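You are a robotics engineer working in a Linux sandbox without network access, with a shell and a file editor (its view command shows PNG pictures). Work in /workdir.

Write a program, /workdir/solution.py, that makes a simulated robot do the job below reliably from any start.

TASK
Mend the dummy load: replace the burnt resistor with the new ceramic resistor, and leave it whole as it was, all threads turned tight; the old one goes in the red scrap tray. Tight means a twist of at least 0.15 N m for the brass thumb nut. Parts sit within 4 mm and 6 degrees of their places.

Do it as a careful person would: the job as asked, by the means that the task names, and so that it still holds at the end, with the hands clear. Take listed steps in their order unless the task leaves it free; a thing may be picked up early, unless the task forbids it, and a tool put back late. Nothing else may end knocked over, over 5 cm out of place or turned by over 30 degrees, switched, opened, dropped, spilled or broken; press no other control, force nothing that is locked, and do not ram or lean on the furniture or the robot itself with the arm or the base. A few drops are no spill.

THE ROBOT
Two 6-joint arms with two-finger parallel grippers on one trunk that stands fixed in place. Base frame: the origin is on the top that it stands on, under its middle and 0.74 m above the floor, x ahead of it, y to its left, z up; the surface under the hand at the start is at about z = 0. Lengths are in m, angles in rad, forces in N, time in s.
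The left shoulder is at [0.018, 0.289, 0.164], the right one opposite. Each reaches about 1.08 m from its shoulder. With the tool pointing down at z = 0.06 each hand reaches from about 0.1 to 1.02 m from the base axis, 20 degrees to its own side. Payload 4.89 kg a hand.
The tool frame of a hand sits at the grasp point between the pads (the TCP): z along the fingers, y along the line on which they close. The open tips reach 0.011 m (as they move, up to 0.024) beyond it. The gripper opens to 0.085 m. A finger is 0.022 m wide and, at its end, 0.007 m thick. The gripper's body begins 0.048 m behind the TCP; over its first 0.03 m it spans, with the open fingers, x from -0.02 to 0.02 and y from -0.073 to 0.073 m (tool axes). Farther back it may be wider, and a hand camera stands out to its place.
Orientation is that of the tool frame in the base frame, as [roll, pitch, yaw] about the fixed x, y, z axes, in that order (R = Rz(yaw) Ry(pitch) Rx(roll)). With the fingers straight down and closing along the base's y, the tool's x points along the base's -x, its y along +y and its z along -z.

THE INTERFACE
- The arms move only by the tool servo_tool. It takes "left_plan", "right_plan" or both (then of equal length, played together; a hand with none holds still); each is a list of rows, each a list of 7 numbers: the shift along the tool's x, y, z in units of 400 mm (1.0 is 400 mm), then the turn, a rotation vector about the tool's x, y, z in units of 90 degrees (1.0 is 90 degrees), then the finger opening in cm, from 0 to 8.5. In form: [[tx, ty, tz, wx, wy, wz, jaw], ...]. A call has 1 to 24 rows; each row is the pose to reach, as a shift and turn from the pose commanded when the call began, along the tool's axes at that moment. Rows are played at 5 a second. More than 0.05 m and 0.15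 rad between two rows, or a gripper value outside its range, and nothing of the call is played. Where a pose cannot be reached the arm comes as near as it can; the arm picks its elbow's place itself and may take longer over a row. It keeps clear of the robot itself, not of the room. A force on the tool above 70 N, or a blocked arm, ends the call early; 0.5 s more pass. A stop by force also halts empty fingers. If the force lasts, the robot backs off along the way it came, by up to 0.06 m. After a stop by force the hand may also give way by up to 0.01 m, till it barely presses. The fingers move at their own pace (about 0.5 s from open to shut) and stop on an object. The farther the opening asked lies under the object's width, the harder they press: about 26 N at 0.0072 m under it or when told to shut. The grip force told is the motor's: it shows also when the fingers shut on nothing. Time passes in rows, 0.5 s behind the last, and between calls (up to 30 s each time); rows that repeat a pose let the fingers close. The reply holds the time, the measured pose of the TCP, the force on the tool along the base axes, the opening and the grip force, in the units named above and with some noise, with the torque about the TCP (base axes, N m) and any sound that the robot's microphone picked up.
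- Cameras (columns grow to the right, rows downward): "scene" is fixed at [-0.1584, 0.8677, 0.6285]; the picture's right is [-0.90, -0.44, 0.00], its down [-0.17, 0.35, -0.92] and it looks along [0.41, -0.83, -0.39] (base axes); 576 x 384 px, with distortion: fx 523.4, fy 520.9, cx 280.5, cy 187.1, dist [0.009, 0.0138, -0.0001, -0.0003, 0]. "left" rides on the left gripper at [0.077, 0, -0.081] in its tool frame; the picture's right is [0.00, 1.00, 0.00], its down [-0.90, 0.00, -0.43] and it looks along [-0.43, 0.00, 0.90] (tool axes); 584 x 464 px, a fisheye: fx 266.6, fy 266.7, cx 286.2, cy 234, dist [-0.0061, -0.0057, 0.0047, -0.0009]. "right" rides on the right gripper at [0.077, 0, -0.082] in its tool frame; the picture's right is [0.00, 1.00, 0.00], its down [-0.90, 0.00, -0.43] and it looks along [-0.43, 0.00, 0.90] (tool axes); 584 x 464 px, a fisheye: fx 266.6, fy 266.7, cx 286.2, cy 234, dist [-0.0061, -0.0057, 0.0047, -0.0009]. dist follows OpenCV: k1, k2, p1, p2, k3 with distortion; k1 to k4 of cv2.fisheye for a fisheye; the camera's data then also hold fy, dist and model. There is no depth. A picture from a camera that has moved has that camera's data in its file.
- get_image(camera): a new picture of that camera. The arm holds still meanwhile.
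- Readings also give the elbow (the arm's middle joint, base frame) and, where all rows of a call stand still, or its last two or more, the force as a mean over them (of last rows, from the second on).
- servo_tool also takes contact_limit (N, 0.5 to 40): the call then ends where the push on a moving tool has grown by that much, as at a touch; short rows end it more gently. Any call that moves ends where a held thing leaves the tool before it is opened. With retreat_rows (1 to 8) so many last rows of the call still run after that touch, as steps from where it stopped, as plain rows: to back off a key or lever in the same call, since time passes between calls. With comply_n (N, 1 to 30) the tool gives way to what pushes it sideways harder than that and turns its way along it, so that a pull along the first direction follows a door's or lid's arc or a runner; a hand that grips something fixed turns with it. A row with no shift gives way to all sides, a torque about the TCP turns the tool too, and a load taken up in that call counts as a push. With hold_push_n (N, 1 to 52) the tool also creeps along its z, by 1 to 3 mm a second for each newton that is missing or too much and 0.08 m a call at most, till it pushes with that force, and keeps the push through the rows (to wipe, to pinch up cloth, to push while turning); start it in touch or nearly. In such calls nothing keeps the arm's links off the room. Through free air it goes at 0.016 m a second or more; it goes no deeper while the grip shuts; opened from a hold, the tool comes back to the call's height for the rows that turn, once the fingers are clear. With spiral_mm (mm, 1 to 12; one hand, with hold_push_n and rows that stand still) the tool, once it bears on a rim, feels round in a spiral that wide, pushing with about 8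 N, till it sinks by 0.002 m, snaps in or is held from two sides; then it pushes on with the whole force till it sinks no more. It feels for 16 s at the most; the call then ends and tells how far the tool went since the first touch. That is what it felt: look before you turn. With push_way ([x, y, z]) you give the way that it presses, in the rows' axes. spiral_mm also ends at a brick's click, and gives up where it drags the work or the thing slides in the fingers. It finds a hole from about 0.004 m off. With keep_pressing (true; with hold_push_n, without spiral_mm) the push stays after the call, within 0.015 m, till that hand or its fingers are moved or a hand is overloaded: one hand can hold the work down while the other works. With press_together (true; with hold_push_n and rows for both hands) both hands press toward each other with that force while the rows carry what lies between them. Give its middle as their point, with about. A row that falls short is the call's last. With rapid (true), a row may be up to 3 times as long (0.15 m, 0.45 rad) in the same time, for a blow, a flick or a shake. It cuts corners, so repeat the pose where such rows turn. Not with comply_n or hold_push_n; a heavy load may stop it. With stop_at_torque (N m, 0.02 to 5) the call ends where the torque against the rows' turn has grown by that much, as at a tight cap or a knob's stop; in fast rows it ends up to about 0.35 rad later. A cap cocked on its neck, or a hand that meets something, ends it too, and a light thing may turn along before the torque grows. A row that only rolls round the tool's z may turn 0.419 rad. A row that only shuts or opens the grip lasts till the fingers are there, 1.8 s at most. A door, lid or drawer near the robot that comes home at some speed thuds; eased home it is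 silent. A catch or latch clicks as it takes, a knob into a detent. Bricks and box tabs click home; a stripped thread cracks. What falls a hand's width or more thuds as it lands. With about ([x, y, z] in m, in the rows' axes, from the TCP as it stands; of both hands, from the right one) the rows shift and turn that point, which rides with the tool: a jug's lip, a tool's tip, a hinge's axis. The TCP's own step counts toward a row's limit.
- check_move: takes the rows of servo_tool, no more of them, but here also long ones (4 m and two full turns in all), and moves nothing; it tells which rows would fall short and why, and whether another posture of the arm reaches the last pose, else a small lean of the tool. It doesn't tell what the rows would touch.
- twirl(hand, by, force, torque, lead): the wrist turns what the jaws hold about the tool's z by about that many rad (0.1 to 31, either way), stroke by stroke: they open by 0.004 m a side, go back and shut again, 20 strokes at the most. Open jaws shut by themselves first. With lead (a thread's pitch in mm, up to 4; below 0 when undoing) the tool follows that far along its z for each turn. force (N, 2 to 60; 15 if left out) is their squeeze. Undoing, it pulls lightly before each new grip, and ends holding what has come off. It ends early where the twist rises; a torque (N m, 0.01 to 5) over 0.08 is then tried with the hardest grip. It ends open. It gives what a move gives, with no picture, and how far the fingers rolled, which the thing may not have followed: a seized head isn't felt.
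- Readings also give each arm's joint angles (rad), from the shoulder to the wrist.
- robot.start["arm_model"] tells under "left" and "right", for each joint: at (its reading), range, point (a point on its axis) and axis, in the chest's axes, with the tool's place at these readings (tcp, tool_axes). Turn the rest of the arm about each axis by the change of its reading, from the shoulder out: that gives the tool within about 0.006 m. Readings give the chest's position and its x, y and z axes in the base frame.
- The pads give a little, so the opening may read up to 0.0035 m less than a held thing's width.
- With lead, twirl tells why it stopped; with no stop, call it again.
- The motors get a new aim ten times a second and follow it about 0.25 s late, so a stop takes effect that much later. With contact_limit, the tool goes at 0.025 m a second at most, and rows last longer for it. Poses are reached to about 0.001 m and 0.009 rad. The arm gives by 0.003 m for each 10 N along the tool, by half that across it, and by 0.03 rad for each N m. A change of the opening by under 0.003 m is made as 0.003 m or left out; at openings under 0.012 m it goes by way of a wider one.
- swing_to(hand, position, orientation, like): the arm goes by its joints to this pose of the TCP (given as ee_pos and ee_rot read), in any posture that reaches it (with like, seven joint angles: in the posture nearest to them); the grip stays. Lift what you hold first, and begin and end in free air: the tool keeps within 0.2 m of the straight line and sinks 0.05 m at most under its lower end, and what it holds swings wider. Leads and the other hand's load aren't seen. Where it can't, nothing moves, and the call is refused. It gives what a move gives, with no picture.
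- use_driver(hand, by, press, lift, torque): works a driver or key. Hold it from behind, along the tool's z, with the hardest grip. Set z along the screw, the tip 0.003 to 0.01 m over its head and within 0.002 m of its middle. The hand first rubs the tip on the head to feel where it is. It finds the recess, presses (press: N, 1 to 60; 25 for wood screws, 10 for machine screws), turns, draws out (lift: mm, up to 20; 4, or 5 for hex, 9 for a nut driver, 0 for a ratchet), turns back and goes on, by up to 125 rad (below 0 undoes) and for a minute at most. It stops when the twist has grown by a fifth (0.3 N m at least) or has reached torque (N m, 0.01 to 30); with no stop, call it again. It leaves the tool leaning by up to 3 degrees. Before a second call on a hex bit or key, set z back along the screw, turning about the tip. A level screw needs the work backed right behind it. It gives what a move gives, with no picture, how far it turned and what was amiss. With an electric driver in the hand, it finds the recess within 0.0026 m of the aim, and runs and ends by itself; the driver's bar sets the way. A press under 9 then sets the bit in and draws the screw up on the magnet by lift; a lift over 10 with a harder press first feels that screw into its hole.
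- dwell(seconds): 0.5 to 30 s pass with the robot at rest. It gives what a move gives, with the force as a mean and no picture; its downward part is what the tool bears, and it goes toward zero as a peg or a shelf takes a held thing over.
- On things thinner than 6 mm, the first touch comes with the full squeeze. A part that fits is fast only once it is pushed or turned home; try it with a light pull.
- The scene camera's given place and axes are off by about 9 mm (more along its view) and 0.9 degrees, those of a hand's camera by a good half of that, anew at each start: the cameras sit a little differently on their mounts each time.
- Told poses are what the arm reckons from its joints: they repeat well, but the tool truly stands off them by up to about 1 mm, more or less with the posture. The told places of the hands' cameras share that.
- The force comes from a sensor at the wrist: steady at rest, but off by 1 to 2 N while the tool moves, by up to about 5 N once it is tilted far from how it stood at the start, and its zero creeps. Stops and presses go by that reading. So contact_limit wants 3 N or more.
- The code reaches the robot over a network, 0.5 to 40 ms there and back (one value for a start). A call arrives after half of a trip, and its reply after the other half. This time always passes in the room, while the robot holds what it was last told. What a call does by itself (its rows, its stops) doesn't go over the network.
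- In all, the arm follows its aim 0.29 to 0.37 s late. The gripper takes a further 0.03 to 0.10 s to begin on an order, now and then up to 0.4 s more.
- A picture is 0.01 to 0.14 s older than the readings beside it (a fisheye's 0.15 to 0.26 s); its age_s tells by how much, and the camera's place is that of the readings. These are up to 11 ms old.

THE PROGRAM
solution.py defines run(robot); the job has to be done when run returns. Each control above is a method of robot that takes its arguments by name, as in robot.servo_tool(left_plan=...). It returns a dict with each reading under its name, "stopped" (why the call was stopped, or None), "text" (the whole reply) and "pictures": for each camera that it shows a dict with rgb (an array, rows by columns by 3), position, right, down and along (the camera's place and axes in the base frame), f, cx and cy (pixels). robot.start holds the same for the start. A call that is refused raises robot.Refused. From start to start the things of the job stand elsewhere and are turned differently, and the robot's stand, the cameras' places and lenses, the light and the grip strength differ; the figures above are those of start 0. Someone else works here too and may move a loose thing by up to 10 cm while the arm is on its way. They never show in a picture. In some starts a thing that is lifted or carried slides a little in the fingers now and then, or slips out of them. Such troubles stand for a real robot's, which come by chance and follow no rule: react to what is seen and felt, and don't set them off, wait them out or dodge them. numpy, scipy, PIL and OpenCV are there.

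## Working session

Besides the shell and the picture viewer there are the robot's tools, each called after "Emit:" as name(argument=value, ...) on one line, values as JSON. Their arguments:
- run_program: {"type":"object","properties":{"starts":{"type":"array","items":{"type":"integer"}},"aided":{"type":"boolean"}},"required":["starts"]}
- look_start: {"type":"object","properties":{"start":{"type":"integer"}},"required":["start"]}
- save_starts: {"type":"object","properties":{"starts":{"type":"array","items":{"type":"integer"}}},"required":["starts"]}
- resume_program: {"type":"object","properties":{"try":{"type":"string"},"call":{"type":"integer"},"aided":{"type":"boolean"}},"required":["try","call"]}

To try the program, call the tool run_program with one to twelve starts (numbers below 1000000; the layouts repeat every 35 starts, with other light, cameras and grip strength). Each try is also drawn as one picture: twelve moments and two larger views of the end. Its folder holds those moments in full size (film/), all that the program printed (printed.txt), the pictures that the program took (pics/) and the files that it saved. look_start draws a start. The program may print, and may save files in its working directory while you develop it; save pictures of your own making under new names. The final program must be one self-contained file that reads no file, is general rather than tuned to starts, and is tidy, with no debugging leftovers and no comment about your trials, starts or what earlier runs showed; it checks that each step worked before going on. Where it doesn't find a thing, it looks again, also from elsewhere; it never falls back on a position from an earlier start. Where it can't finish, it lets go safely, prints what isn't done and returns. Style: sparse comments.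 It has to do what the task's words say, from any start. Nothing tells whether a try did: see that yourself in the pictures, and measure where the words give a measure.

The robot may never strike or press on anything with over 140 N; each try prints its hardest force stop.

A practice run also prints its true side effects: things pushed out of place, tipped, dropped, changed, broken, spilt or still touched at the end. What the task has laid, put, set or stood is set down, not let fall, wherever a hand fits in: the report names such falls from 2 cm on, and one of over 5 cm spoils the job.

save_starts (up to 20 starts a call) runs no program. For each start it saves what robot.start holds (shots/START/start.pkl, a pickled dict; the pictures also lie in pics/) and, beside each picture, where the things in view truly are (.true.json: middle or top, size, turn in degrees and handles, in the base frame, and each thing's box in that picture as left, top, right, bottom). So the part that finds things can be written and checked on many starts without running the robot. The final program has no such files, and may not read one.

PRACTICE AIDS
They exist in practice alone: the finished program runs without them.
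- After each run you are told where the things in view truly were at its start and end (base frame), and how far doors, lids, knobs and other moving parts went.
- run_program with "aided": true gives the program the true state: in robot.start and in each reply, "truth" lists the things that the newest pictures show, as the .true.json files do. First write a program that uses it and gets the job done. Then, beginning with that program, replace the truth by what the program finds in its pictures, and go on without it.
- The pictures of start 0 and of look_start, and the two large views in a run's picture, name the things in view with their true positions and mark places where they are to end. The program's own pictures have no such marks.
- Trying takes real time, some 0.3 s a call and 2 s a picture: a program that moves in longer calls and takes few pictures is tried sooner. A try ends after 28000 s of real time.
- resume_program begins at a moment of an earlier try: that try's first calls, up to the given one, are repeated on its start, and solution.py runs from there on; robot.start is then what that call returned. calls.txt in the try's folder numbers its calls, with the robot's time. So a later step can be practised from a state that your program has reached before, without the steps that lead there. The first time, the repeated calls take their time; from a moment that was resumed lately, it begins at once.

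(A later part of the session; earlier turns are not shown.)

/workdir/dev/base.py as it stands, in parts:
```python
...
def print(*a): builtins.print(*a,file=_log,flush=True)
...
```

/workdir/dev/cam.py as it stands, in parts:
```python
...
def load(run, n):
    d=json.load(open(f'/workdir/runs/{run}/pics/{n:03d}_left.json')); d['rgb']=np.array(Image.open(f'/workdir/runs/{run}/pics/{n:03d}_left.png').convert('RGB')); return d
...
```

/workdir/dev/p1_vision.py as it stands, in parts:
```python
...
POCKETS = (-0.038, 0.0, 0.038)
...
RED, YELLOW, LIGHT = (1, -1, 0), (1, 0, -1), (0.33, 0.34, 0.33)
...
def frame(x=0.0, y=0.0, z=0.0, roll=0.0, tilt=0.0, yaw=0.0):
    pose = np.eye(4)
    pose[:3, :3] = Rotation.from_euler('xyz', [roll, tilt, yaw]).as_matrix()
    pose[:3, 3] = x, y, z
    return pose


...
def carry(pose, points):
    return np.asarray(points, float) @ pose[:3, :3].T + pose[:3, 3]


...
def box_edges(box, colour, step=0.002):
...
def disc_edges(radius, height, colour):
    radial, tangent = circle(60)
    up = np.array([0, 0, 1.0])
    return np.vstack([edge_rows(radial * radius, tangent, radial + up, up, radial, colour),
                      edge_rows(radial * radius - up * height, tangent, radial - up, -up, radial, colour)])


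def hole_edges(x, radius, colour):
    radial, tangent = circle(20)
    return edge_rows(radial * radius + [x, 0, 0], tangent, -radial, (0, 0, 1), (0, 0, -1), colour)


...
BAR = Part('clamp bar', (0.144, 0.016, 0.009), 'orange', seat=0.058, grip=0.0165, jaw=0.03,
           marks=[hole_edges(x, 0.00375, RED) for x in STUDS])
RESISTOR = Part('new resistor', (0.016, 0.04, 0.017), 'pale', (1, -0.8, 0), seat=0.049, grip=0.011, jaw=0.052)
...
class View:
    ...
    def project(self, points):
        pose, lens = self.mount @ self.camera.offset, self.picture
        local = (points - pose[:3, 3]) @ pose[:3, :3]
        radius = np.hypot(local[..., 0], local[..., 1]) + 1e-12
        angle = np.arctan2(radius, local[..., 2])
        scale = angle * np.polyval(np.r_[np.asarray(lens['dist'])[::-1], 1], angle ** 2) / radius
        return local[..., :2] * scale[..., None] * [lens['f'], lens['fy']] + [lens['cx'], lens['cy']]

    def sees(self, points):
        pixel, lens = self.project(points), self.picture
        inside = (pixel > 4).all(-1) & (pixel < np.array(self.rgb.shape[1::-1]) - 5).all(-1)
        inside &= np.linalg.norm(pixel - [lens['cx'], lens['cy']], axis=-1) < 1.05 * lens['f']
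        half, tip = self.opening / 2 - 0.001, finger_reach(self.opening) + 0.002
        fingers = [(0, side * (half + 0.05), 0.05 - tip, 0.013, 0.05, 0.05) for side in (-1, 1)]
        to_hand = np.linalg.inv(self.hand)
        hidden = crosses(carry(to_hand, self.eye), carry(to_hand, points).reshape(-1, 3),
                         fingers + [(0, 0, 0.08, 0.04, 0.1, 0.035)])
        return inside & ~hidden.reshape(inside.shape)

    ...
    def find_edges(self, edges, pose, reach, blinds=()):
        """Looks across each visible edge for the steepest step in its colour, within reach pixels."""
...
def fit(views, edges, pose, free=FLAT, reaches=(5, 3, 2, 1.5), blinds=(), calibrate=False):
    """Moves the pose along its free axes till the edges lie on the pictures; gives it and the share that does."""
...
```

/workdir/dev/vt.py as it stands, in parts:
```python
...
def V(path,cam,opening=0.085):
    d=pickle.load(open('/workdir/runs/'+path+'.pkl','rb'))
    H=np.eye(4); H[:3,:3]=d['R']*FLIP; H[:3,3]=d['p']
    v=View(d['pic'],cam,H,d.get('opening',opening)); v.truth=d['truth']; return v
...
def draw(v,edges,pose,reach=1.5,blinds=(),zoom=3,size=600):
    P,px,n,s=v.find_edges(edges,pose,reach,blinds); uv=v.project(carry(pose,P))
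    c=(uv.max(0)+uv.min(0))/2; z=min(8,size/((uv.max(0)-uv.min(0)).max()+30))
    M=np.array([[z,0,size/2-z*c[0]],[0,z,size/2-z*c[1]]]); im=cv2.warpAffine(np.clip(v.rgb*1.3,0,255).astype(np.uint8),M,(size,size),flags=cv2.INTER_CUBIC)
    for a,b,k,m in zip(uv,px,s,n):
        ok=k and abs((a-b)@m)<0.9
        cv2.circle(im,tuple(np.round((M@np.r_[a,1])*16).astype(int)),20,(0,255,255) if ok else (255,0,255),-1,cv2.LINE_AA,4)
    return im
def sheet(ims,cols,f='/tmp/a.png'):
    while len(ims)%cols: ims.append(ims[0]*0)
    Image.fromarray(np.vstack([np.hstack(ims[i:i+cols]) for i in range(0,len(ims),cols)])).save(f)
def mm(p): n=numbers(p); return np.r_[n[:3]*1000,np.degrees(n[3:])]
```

View /tmp/a.png

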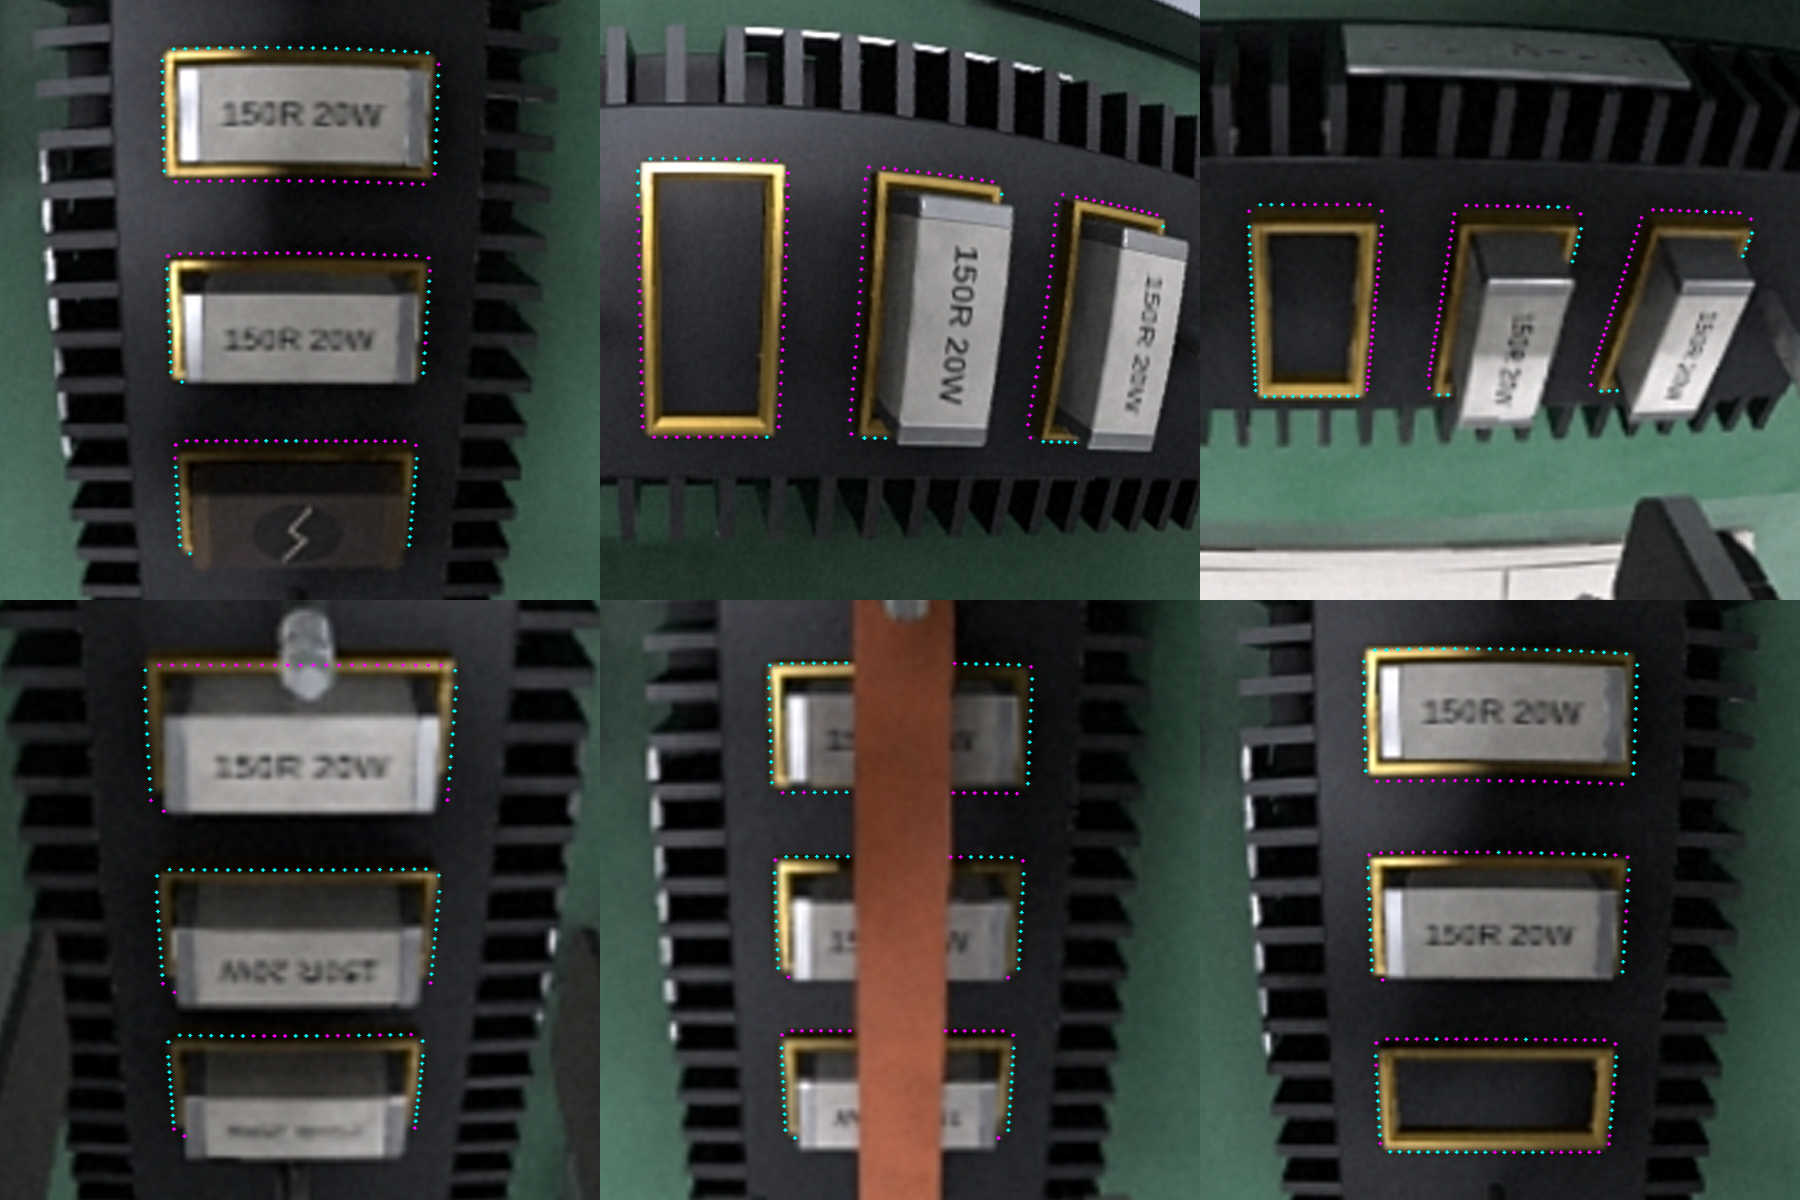

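View /tmp/b.png

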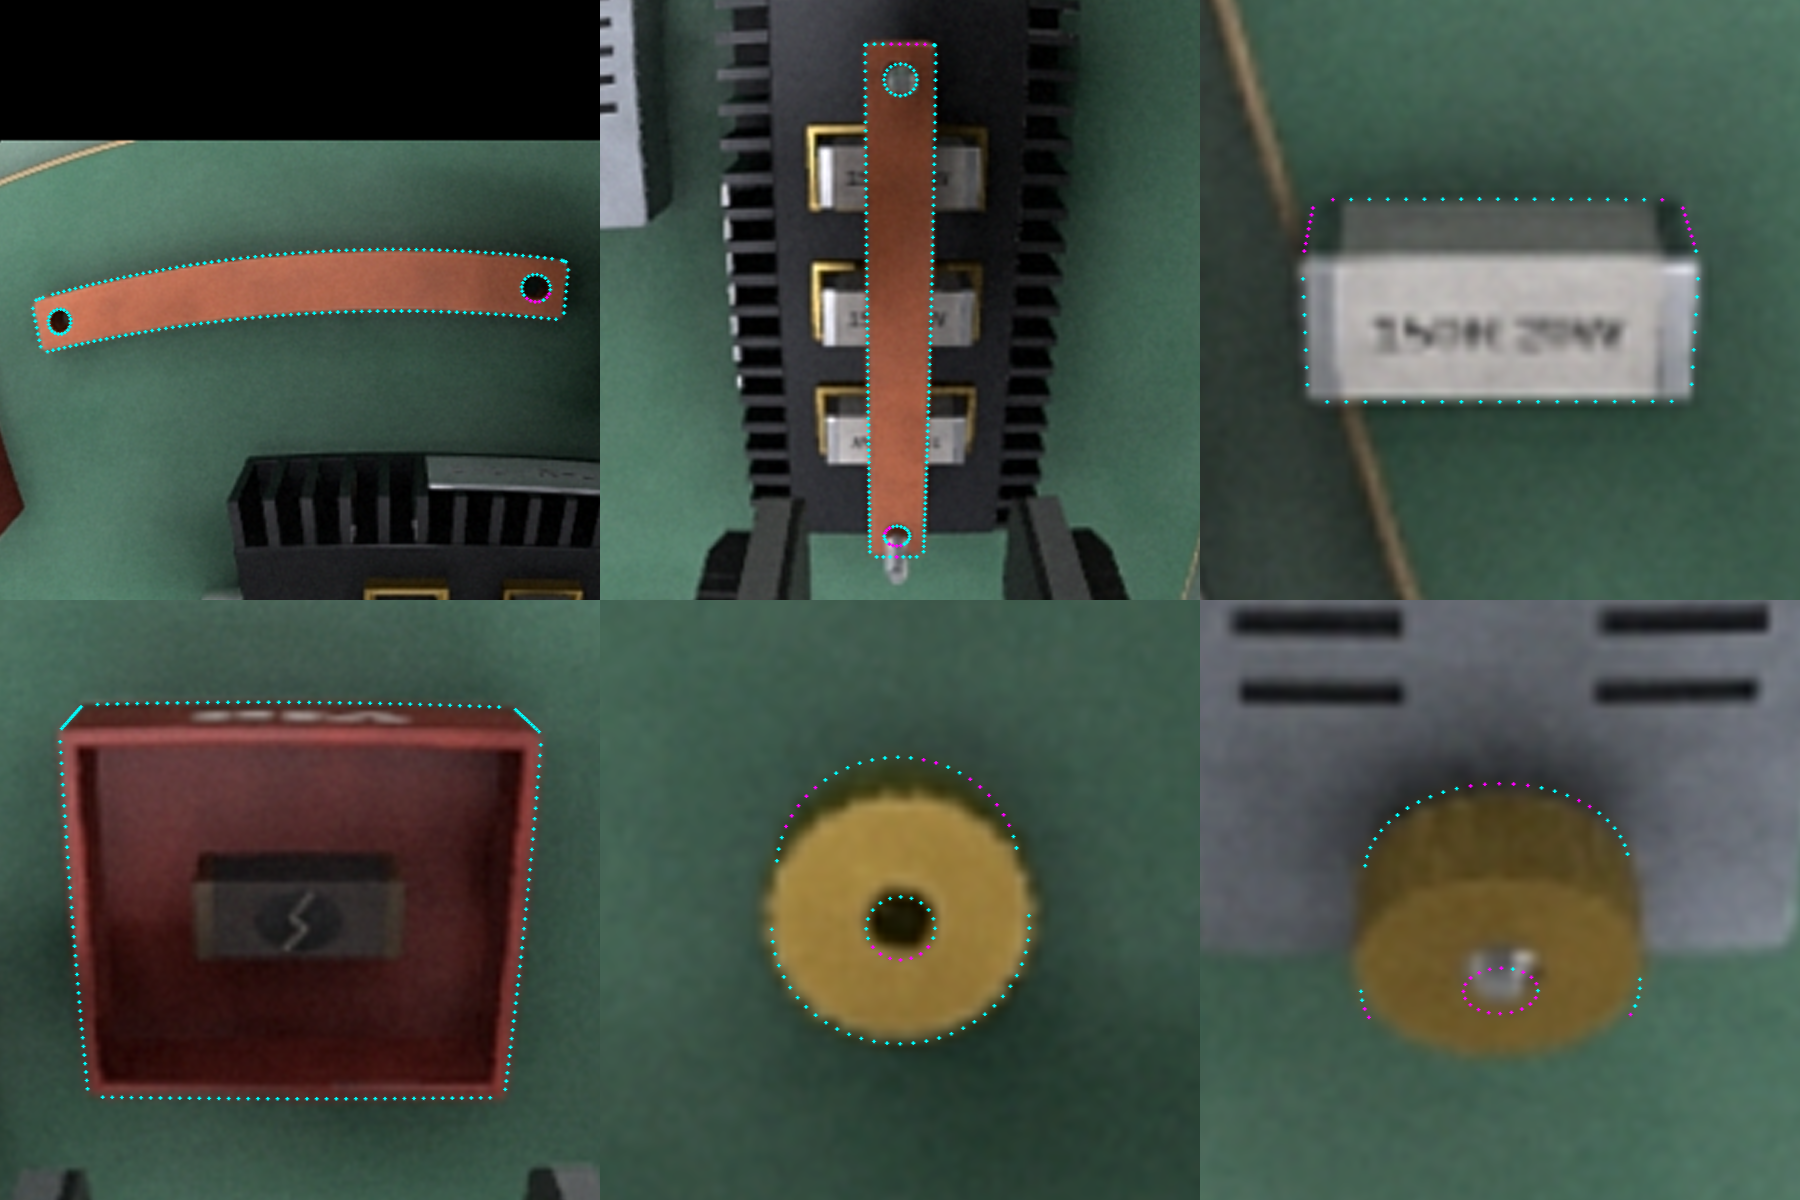

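```bash
cd /workdir/dev; python - <<'E'
s=open('p1_vision.py').read()
s=s.replace("(0, 0, 0.08, 0.04, 0.1, 0.035)","(0, 0, 0.08, 0.025, 0.1, 0.035)")
open('p1_vision.py','w').write(s)
E
cat > v4.py <<'E'
from vt import *
c=pickle.load(open('cam0.pkl','rb'))
dev=frame(0.3289,0.0299,0.0106,yaw=np.pi/2); ims=[]
res=lambda xs:[RESISTOR.box+[x,0,.049,0,0,0] for x in xs]
bar=[BAR.box+[0,0,.058,0,0,0]]
def rim(x,hx,hy,z,col):
    e=box_edges((x,0,z-0.002,hx,hy,0.002),col); e=e[abs(e[:,0,2]-z)<1e-6].copy(); e[:,2,2]=0; e[:,3]=(0,0,1); e[:,4]=(0,0,-1); return e
D=[(V(n,c,op),bl) for n,bl,op in (('010_start0/f1',res(POCKETS),.054),('010_start0/g0',res(POCKETS[1:]),.085),('010_start0/g1',res(POCKETS[1:]),.085),('010_start0/h7',res(POCKETS),.054),('011_start0/i3',res(POCKETS)+bar,.032),('010_start0/f4',res(POCKETS[1:]),.04))]
for col in (YELLOW,(1,0.3,-1)):
  x=np.array([.0115,.0235,.036,.038,0,0,0])
  E=lambda x:np.vstack([rim(k*x[3],x[0],x[1],x[2],col) for k in(-1,0,1)])
  for it in range(5):
    P=dev@frame(x[4],x[5],yaw=x[6]); F=[v.find_edges(E(x),P,2.5,bl) for v,bl in D]; x0=x.copy()
    def f(x):
        out=[]; P=dev@frame(x[4],x[5],yaw=x[6])
        for (v,bl),(p,px,n,s) in zip(D,F):
            k=np.round(p[:,0]/.038); q=np.c_[(p[:,0]-k*x0[3])*x[0]/x0[0]+k*x[3],p[:,1]*x[1]/x0[1],p[:,2]*0+x[2]]
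            out.append(((v.project(carry(P,q))-px)*n).sum(1)[s])
        return np.concatenate(out)
    r=least_squares(f,x,loss='cauchy',f_scale=0.4,x_scale='jac'); x=r.x
  print(x*1000,np.median(abs(r.fun)))
  ims=[]
  for v,bl in D:
    p,s=fit([v],E(x),dev@frame(.002,-.002,yaw=.02),blinds=bl); print(mm(p)-mm(dev),round(s,2)); ims.append(draw(v,E(x),p,blinds=bl))
sheet(ims,3)
v=V('011_start0/n0',c,.034)
for r in (0.0115,.012,.0125):
    e=disc_edges(r,0,YELLOW)[:60]; e[:,4]=(0,0,-1); e[:,2,2]=0
    p,s=fit([v],e,frame(.329,.231,.0246),(X,Y)); P,px,n,st=v.find_edges(e,p,2); print(r,mm(p),s,np.median(((v.project(carry(p,P))-px)*n).sum(1)))
for r in (0.0026,.0029,.0032):
    e=hole_edges(0,r,(.6,.4,0))
    p,s=fit([v],e,frame(.329,.231,.0246),(X,Y)); P,px,n,st=v.find_edges(e,p,2); print(r,mm(p),s,np.median(((v.project(carry(p,P))-px)*n).sum(1)))
E
python v4.py
```

```text
[11.39 23.58 36.48 38.02 -0.13  0.24 -2.75] 0.2359830074077831
[-0.16 -0.12  0.    0.    0.   -0.09] 0.86
[-0.27 -0.02  0.    0.    0.   -0.18] 0.97
[-0.35 -0.13  0.    0.    0.   -0.11] 0.95
[-0.55 -0.15  0.    0.    0.   -0.11] 0.92
[-0.1  -0.11  0.    0.    0.   -0.03] 0.89
[-0.18 -0.27  0.    0.    0.   -0.08] 0.99
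[11.31 23.41 36.7  38.03 -0.13  0.27 -1.44] 0.1845546191450203
[-0.25 -0.13  0.    0.    0.   -0.03] 0.89
[-0.26 -0.04  0.    0.    0.   -0.06] 0.99
[-0.44 -0.11  0.    0.    0.   -0.13] 1.0
[-0.5  -0.15  0.    0.    0.   -0.06] 0.98
[-0.12 -0.14  0.    0.    0.   -0.03] 0.99
[-0.23 -0.25  0.    0.    0.   -0.06] 1.0
0.0115 [328.09 230.35  24.6    0.     0.     0.  ] 1.0 -1.227046565114272
0.012 [328.18 230.41  24.6    0.     0.     0.  ] 1.0 -0.49941917166349903
0.0125 [328.18 230.41  24.6    0.     0.     0.  ] 1.0 0.22926544266492338
0.0026 [328.17 230.37  24.6    0.     0.     0.  ] 1.0 0.5646618304042439
0.0029 [328.16 230.37  24.6    0.     0.     0.  ] 1.0 0.12056953171169532
0.0032 [328.16 230.37  24.6    0.     0.     0.  ] 1.0 -0.316834350748446
```

View /tmp/a.png

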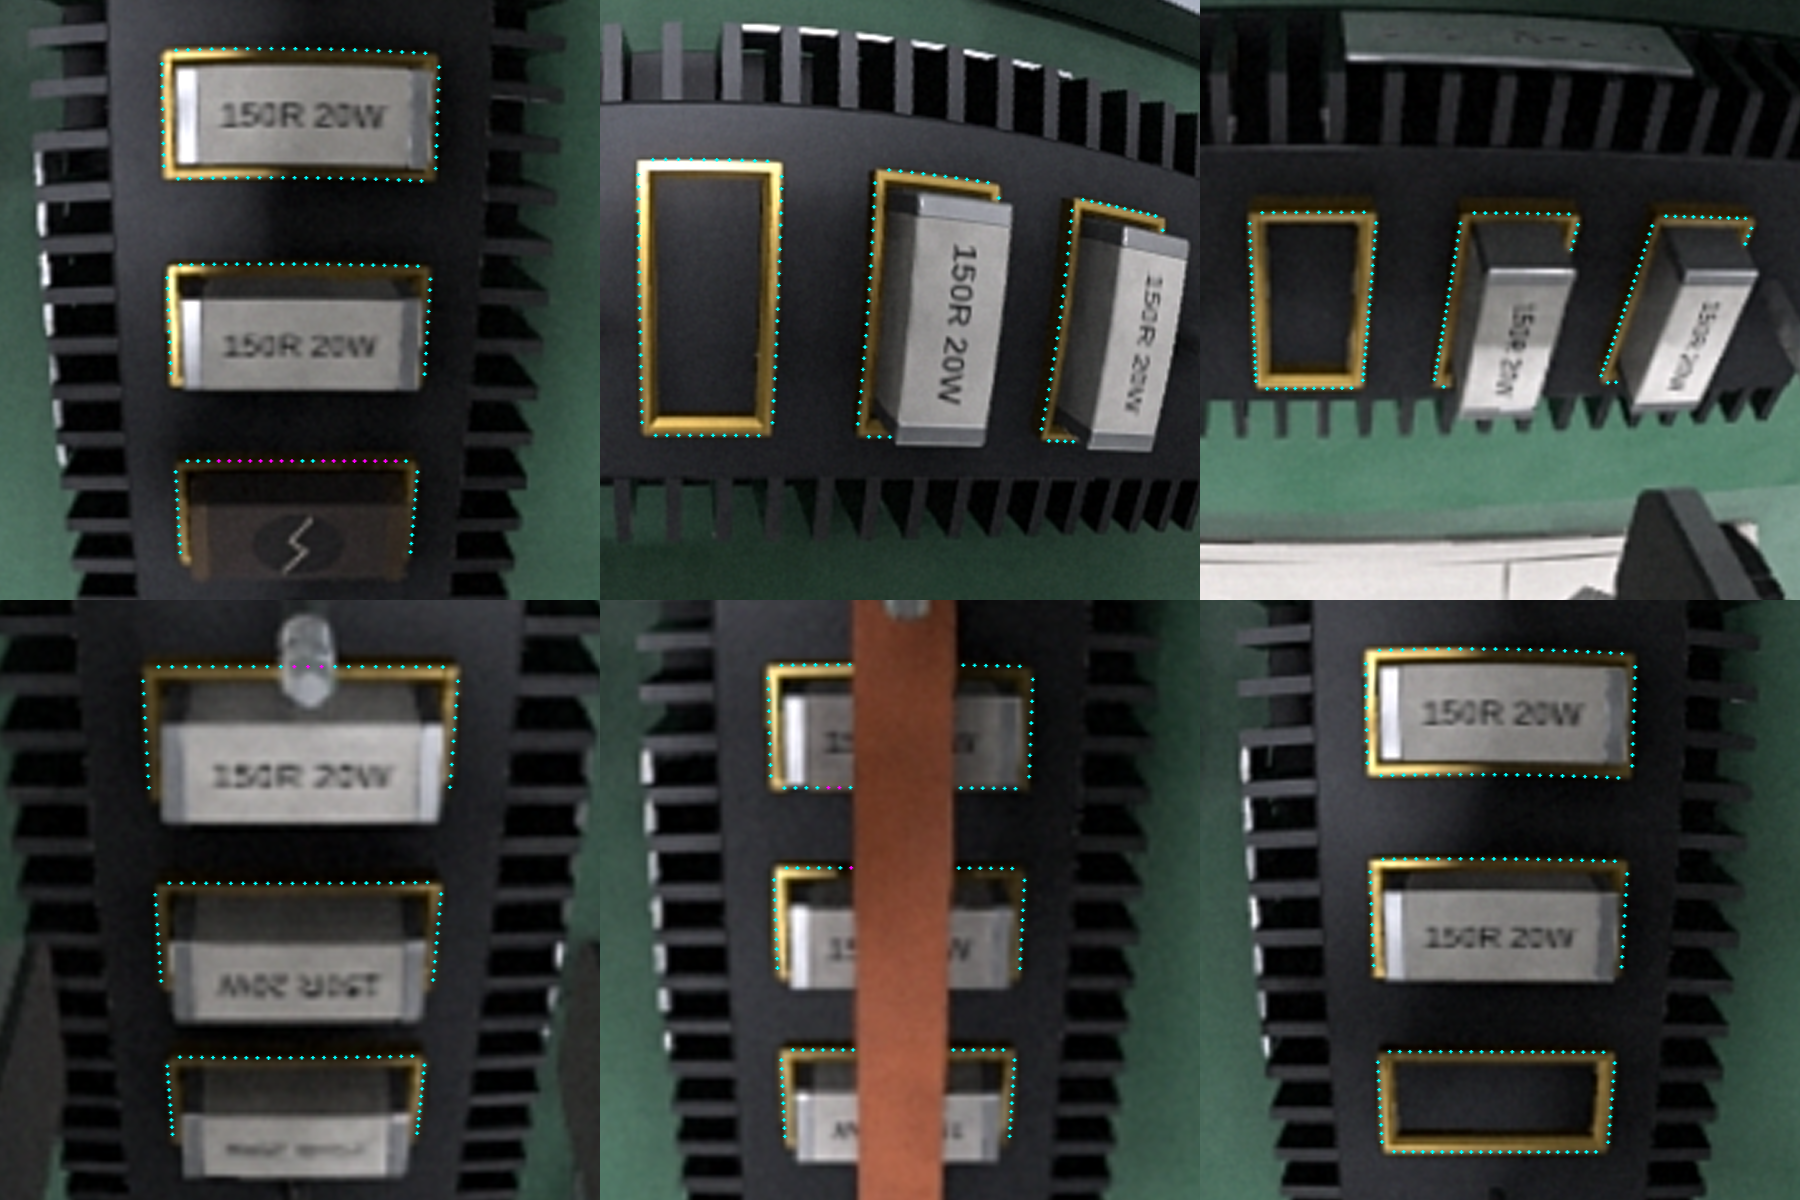

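```bash
cd /workdir; python - <<'E'
import pickle
d=pickle.load(open('shots/0/start.pkl','rb')); print(list(d.keys()))
E
grep -h -o "stop [a-zA-Z].*" runs/01*/log.txt | grep -v "stop None" | cut -c1-200 | sort | uniq -c | sort -rn | head; grep -h "sound" runs/01*/log.txt | cut -c1-400 | head -5
```

```text
['stopped', 'text', 'time_s', 'left_ee_pos', 'left_ee_rot', 'left_ft_force', 'left_moment', 'left_opening', 'left_gripper_force', 'left_joint angles', 'left_elbow', 'right_ee_pos', 'right_ee_rot', 'right_ft_force', 'right_moment', 'right_opening', 'right_gripper_force', 'right_joint angles', 'right_elbow', 'chest position', 'chest axes', 'pictures', 'arm_model']
     10 stop stopped in row 4 (left hand): the force on the tool changed by as much as was asked; the commanded pose now lies on the row's line, as far along as the tool got []
      2 stop stopped in row 9 (left hand): the force on the tool changed by as much as was asked; the commanded pose now lies on the row's line, as far along as the tool got []
      2 stop stopped in row 7 (left hand): the force on the tool changed by as much as was asked; the commanded pose now lies on the row's line, as far along as the tool got []
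      1 stop stopped in row 8 (left hand): the force on the tool changed by as much as was asked; the commanded pose now lies on the row's line, as far along as the tool got []
      1 stop stopped in row 5 (left hand): the force on the tool changed by as much as was asked; the commanded pose now lies on the row's line, as far along as the tool got []
      1 stop stopped in row 3 (left hand): the force on the tool changed by as much as was asked; the commanded pose now lies on the row's line, as far along as the tool got []
      1 stop stopped in row 14 (left hand): the force on the tool changed by as much as was asked; the commanded pose now lies on the row's line, as far along as the tool got []
```

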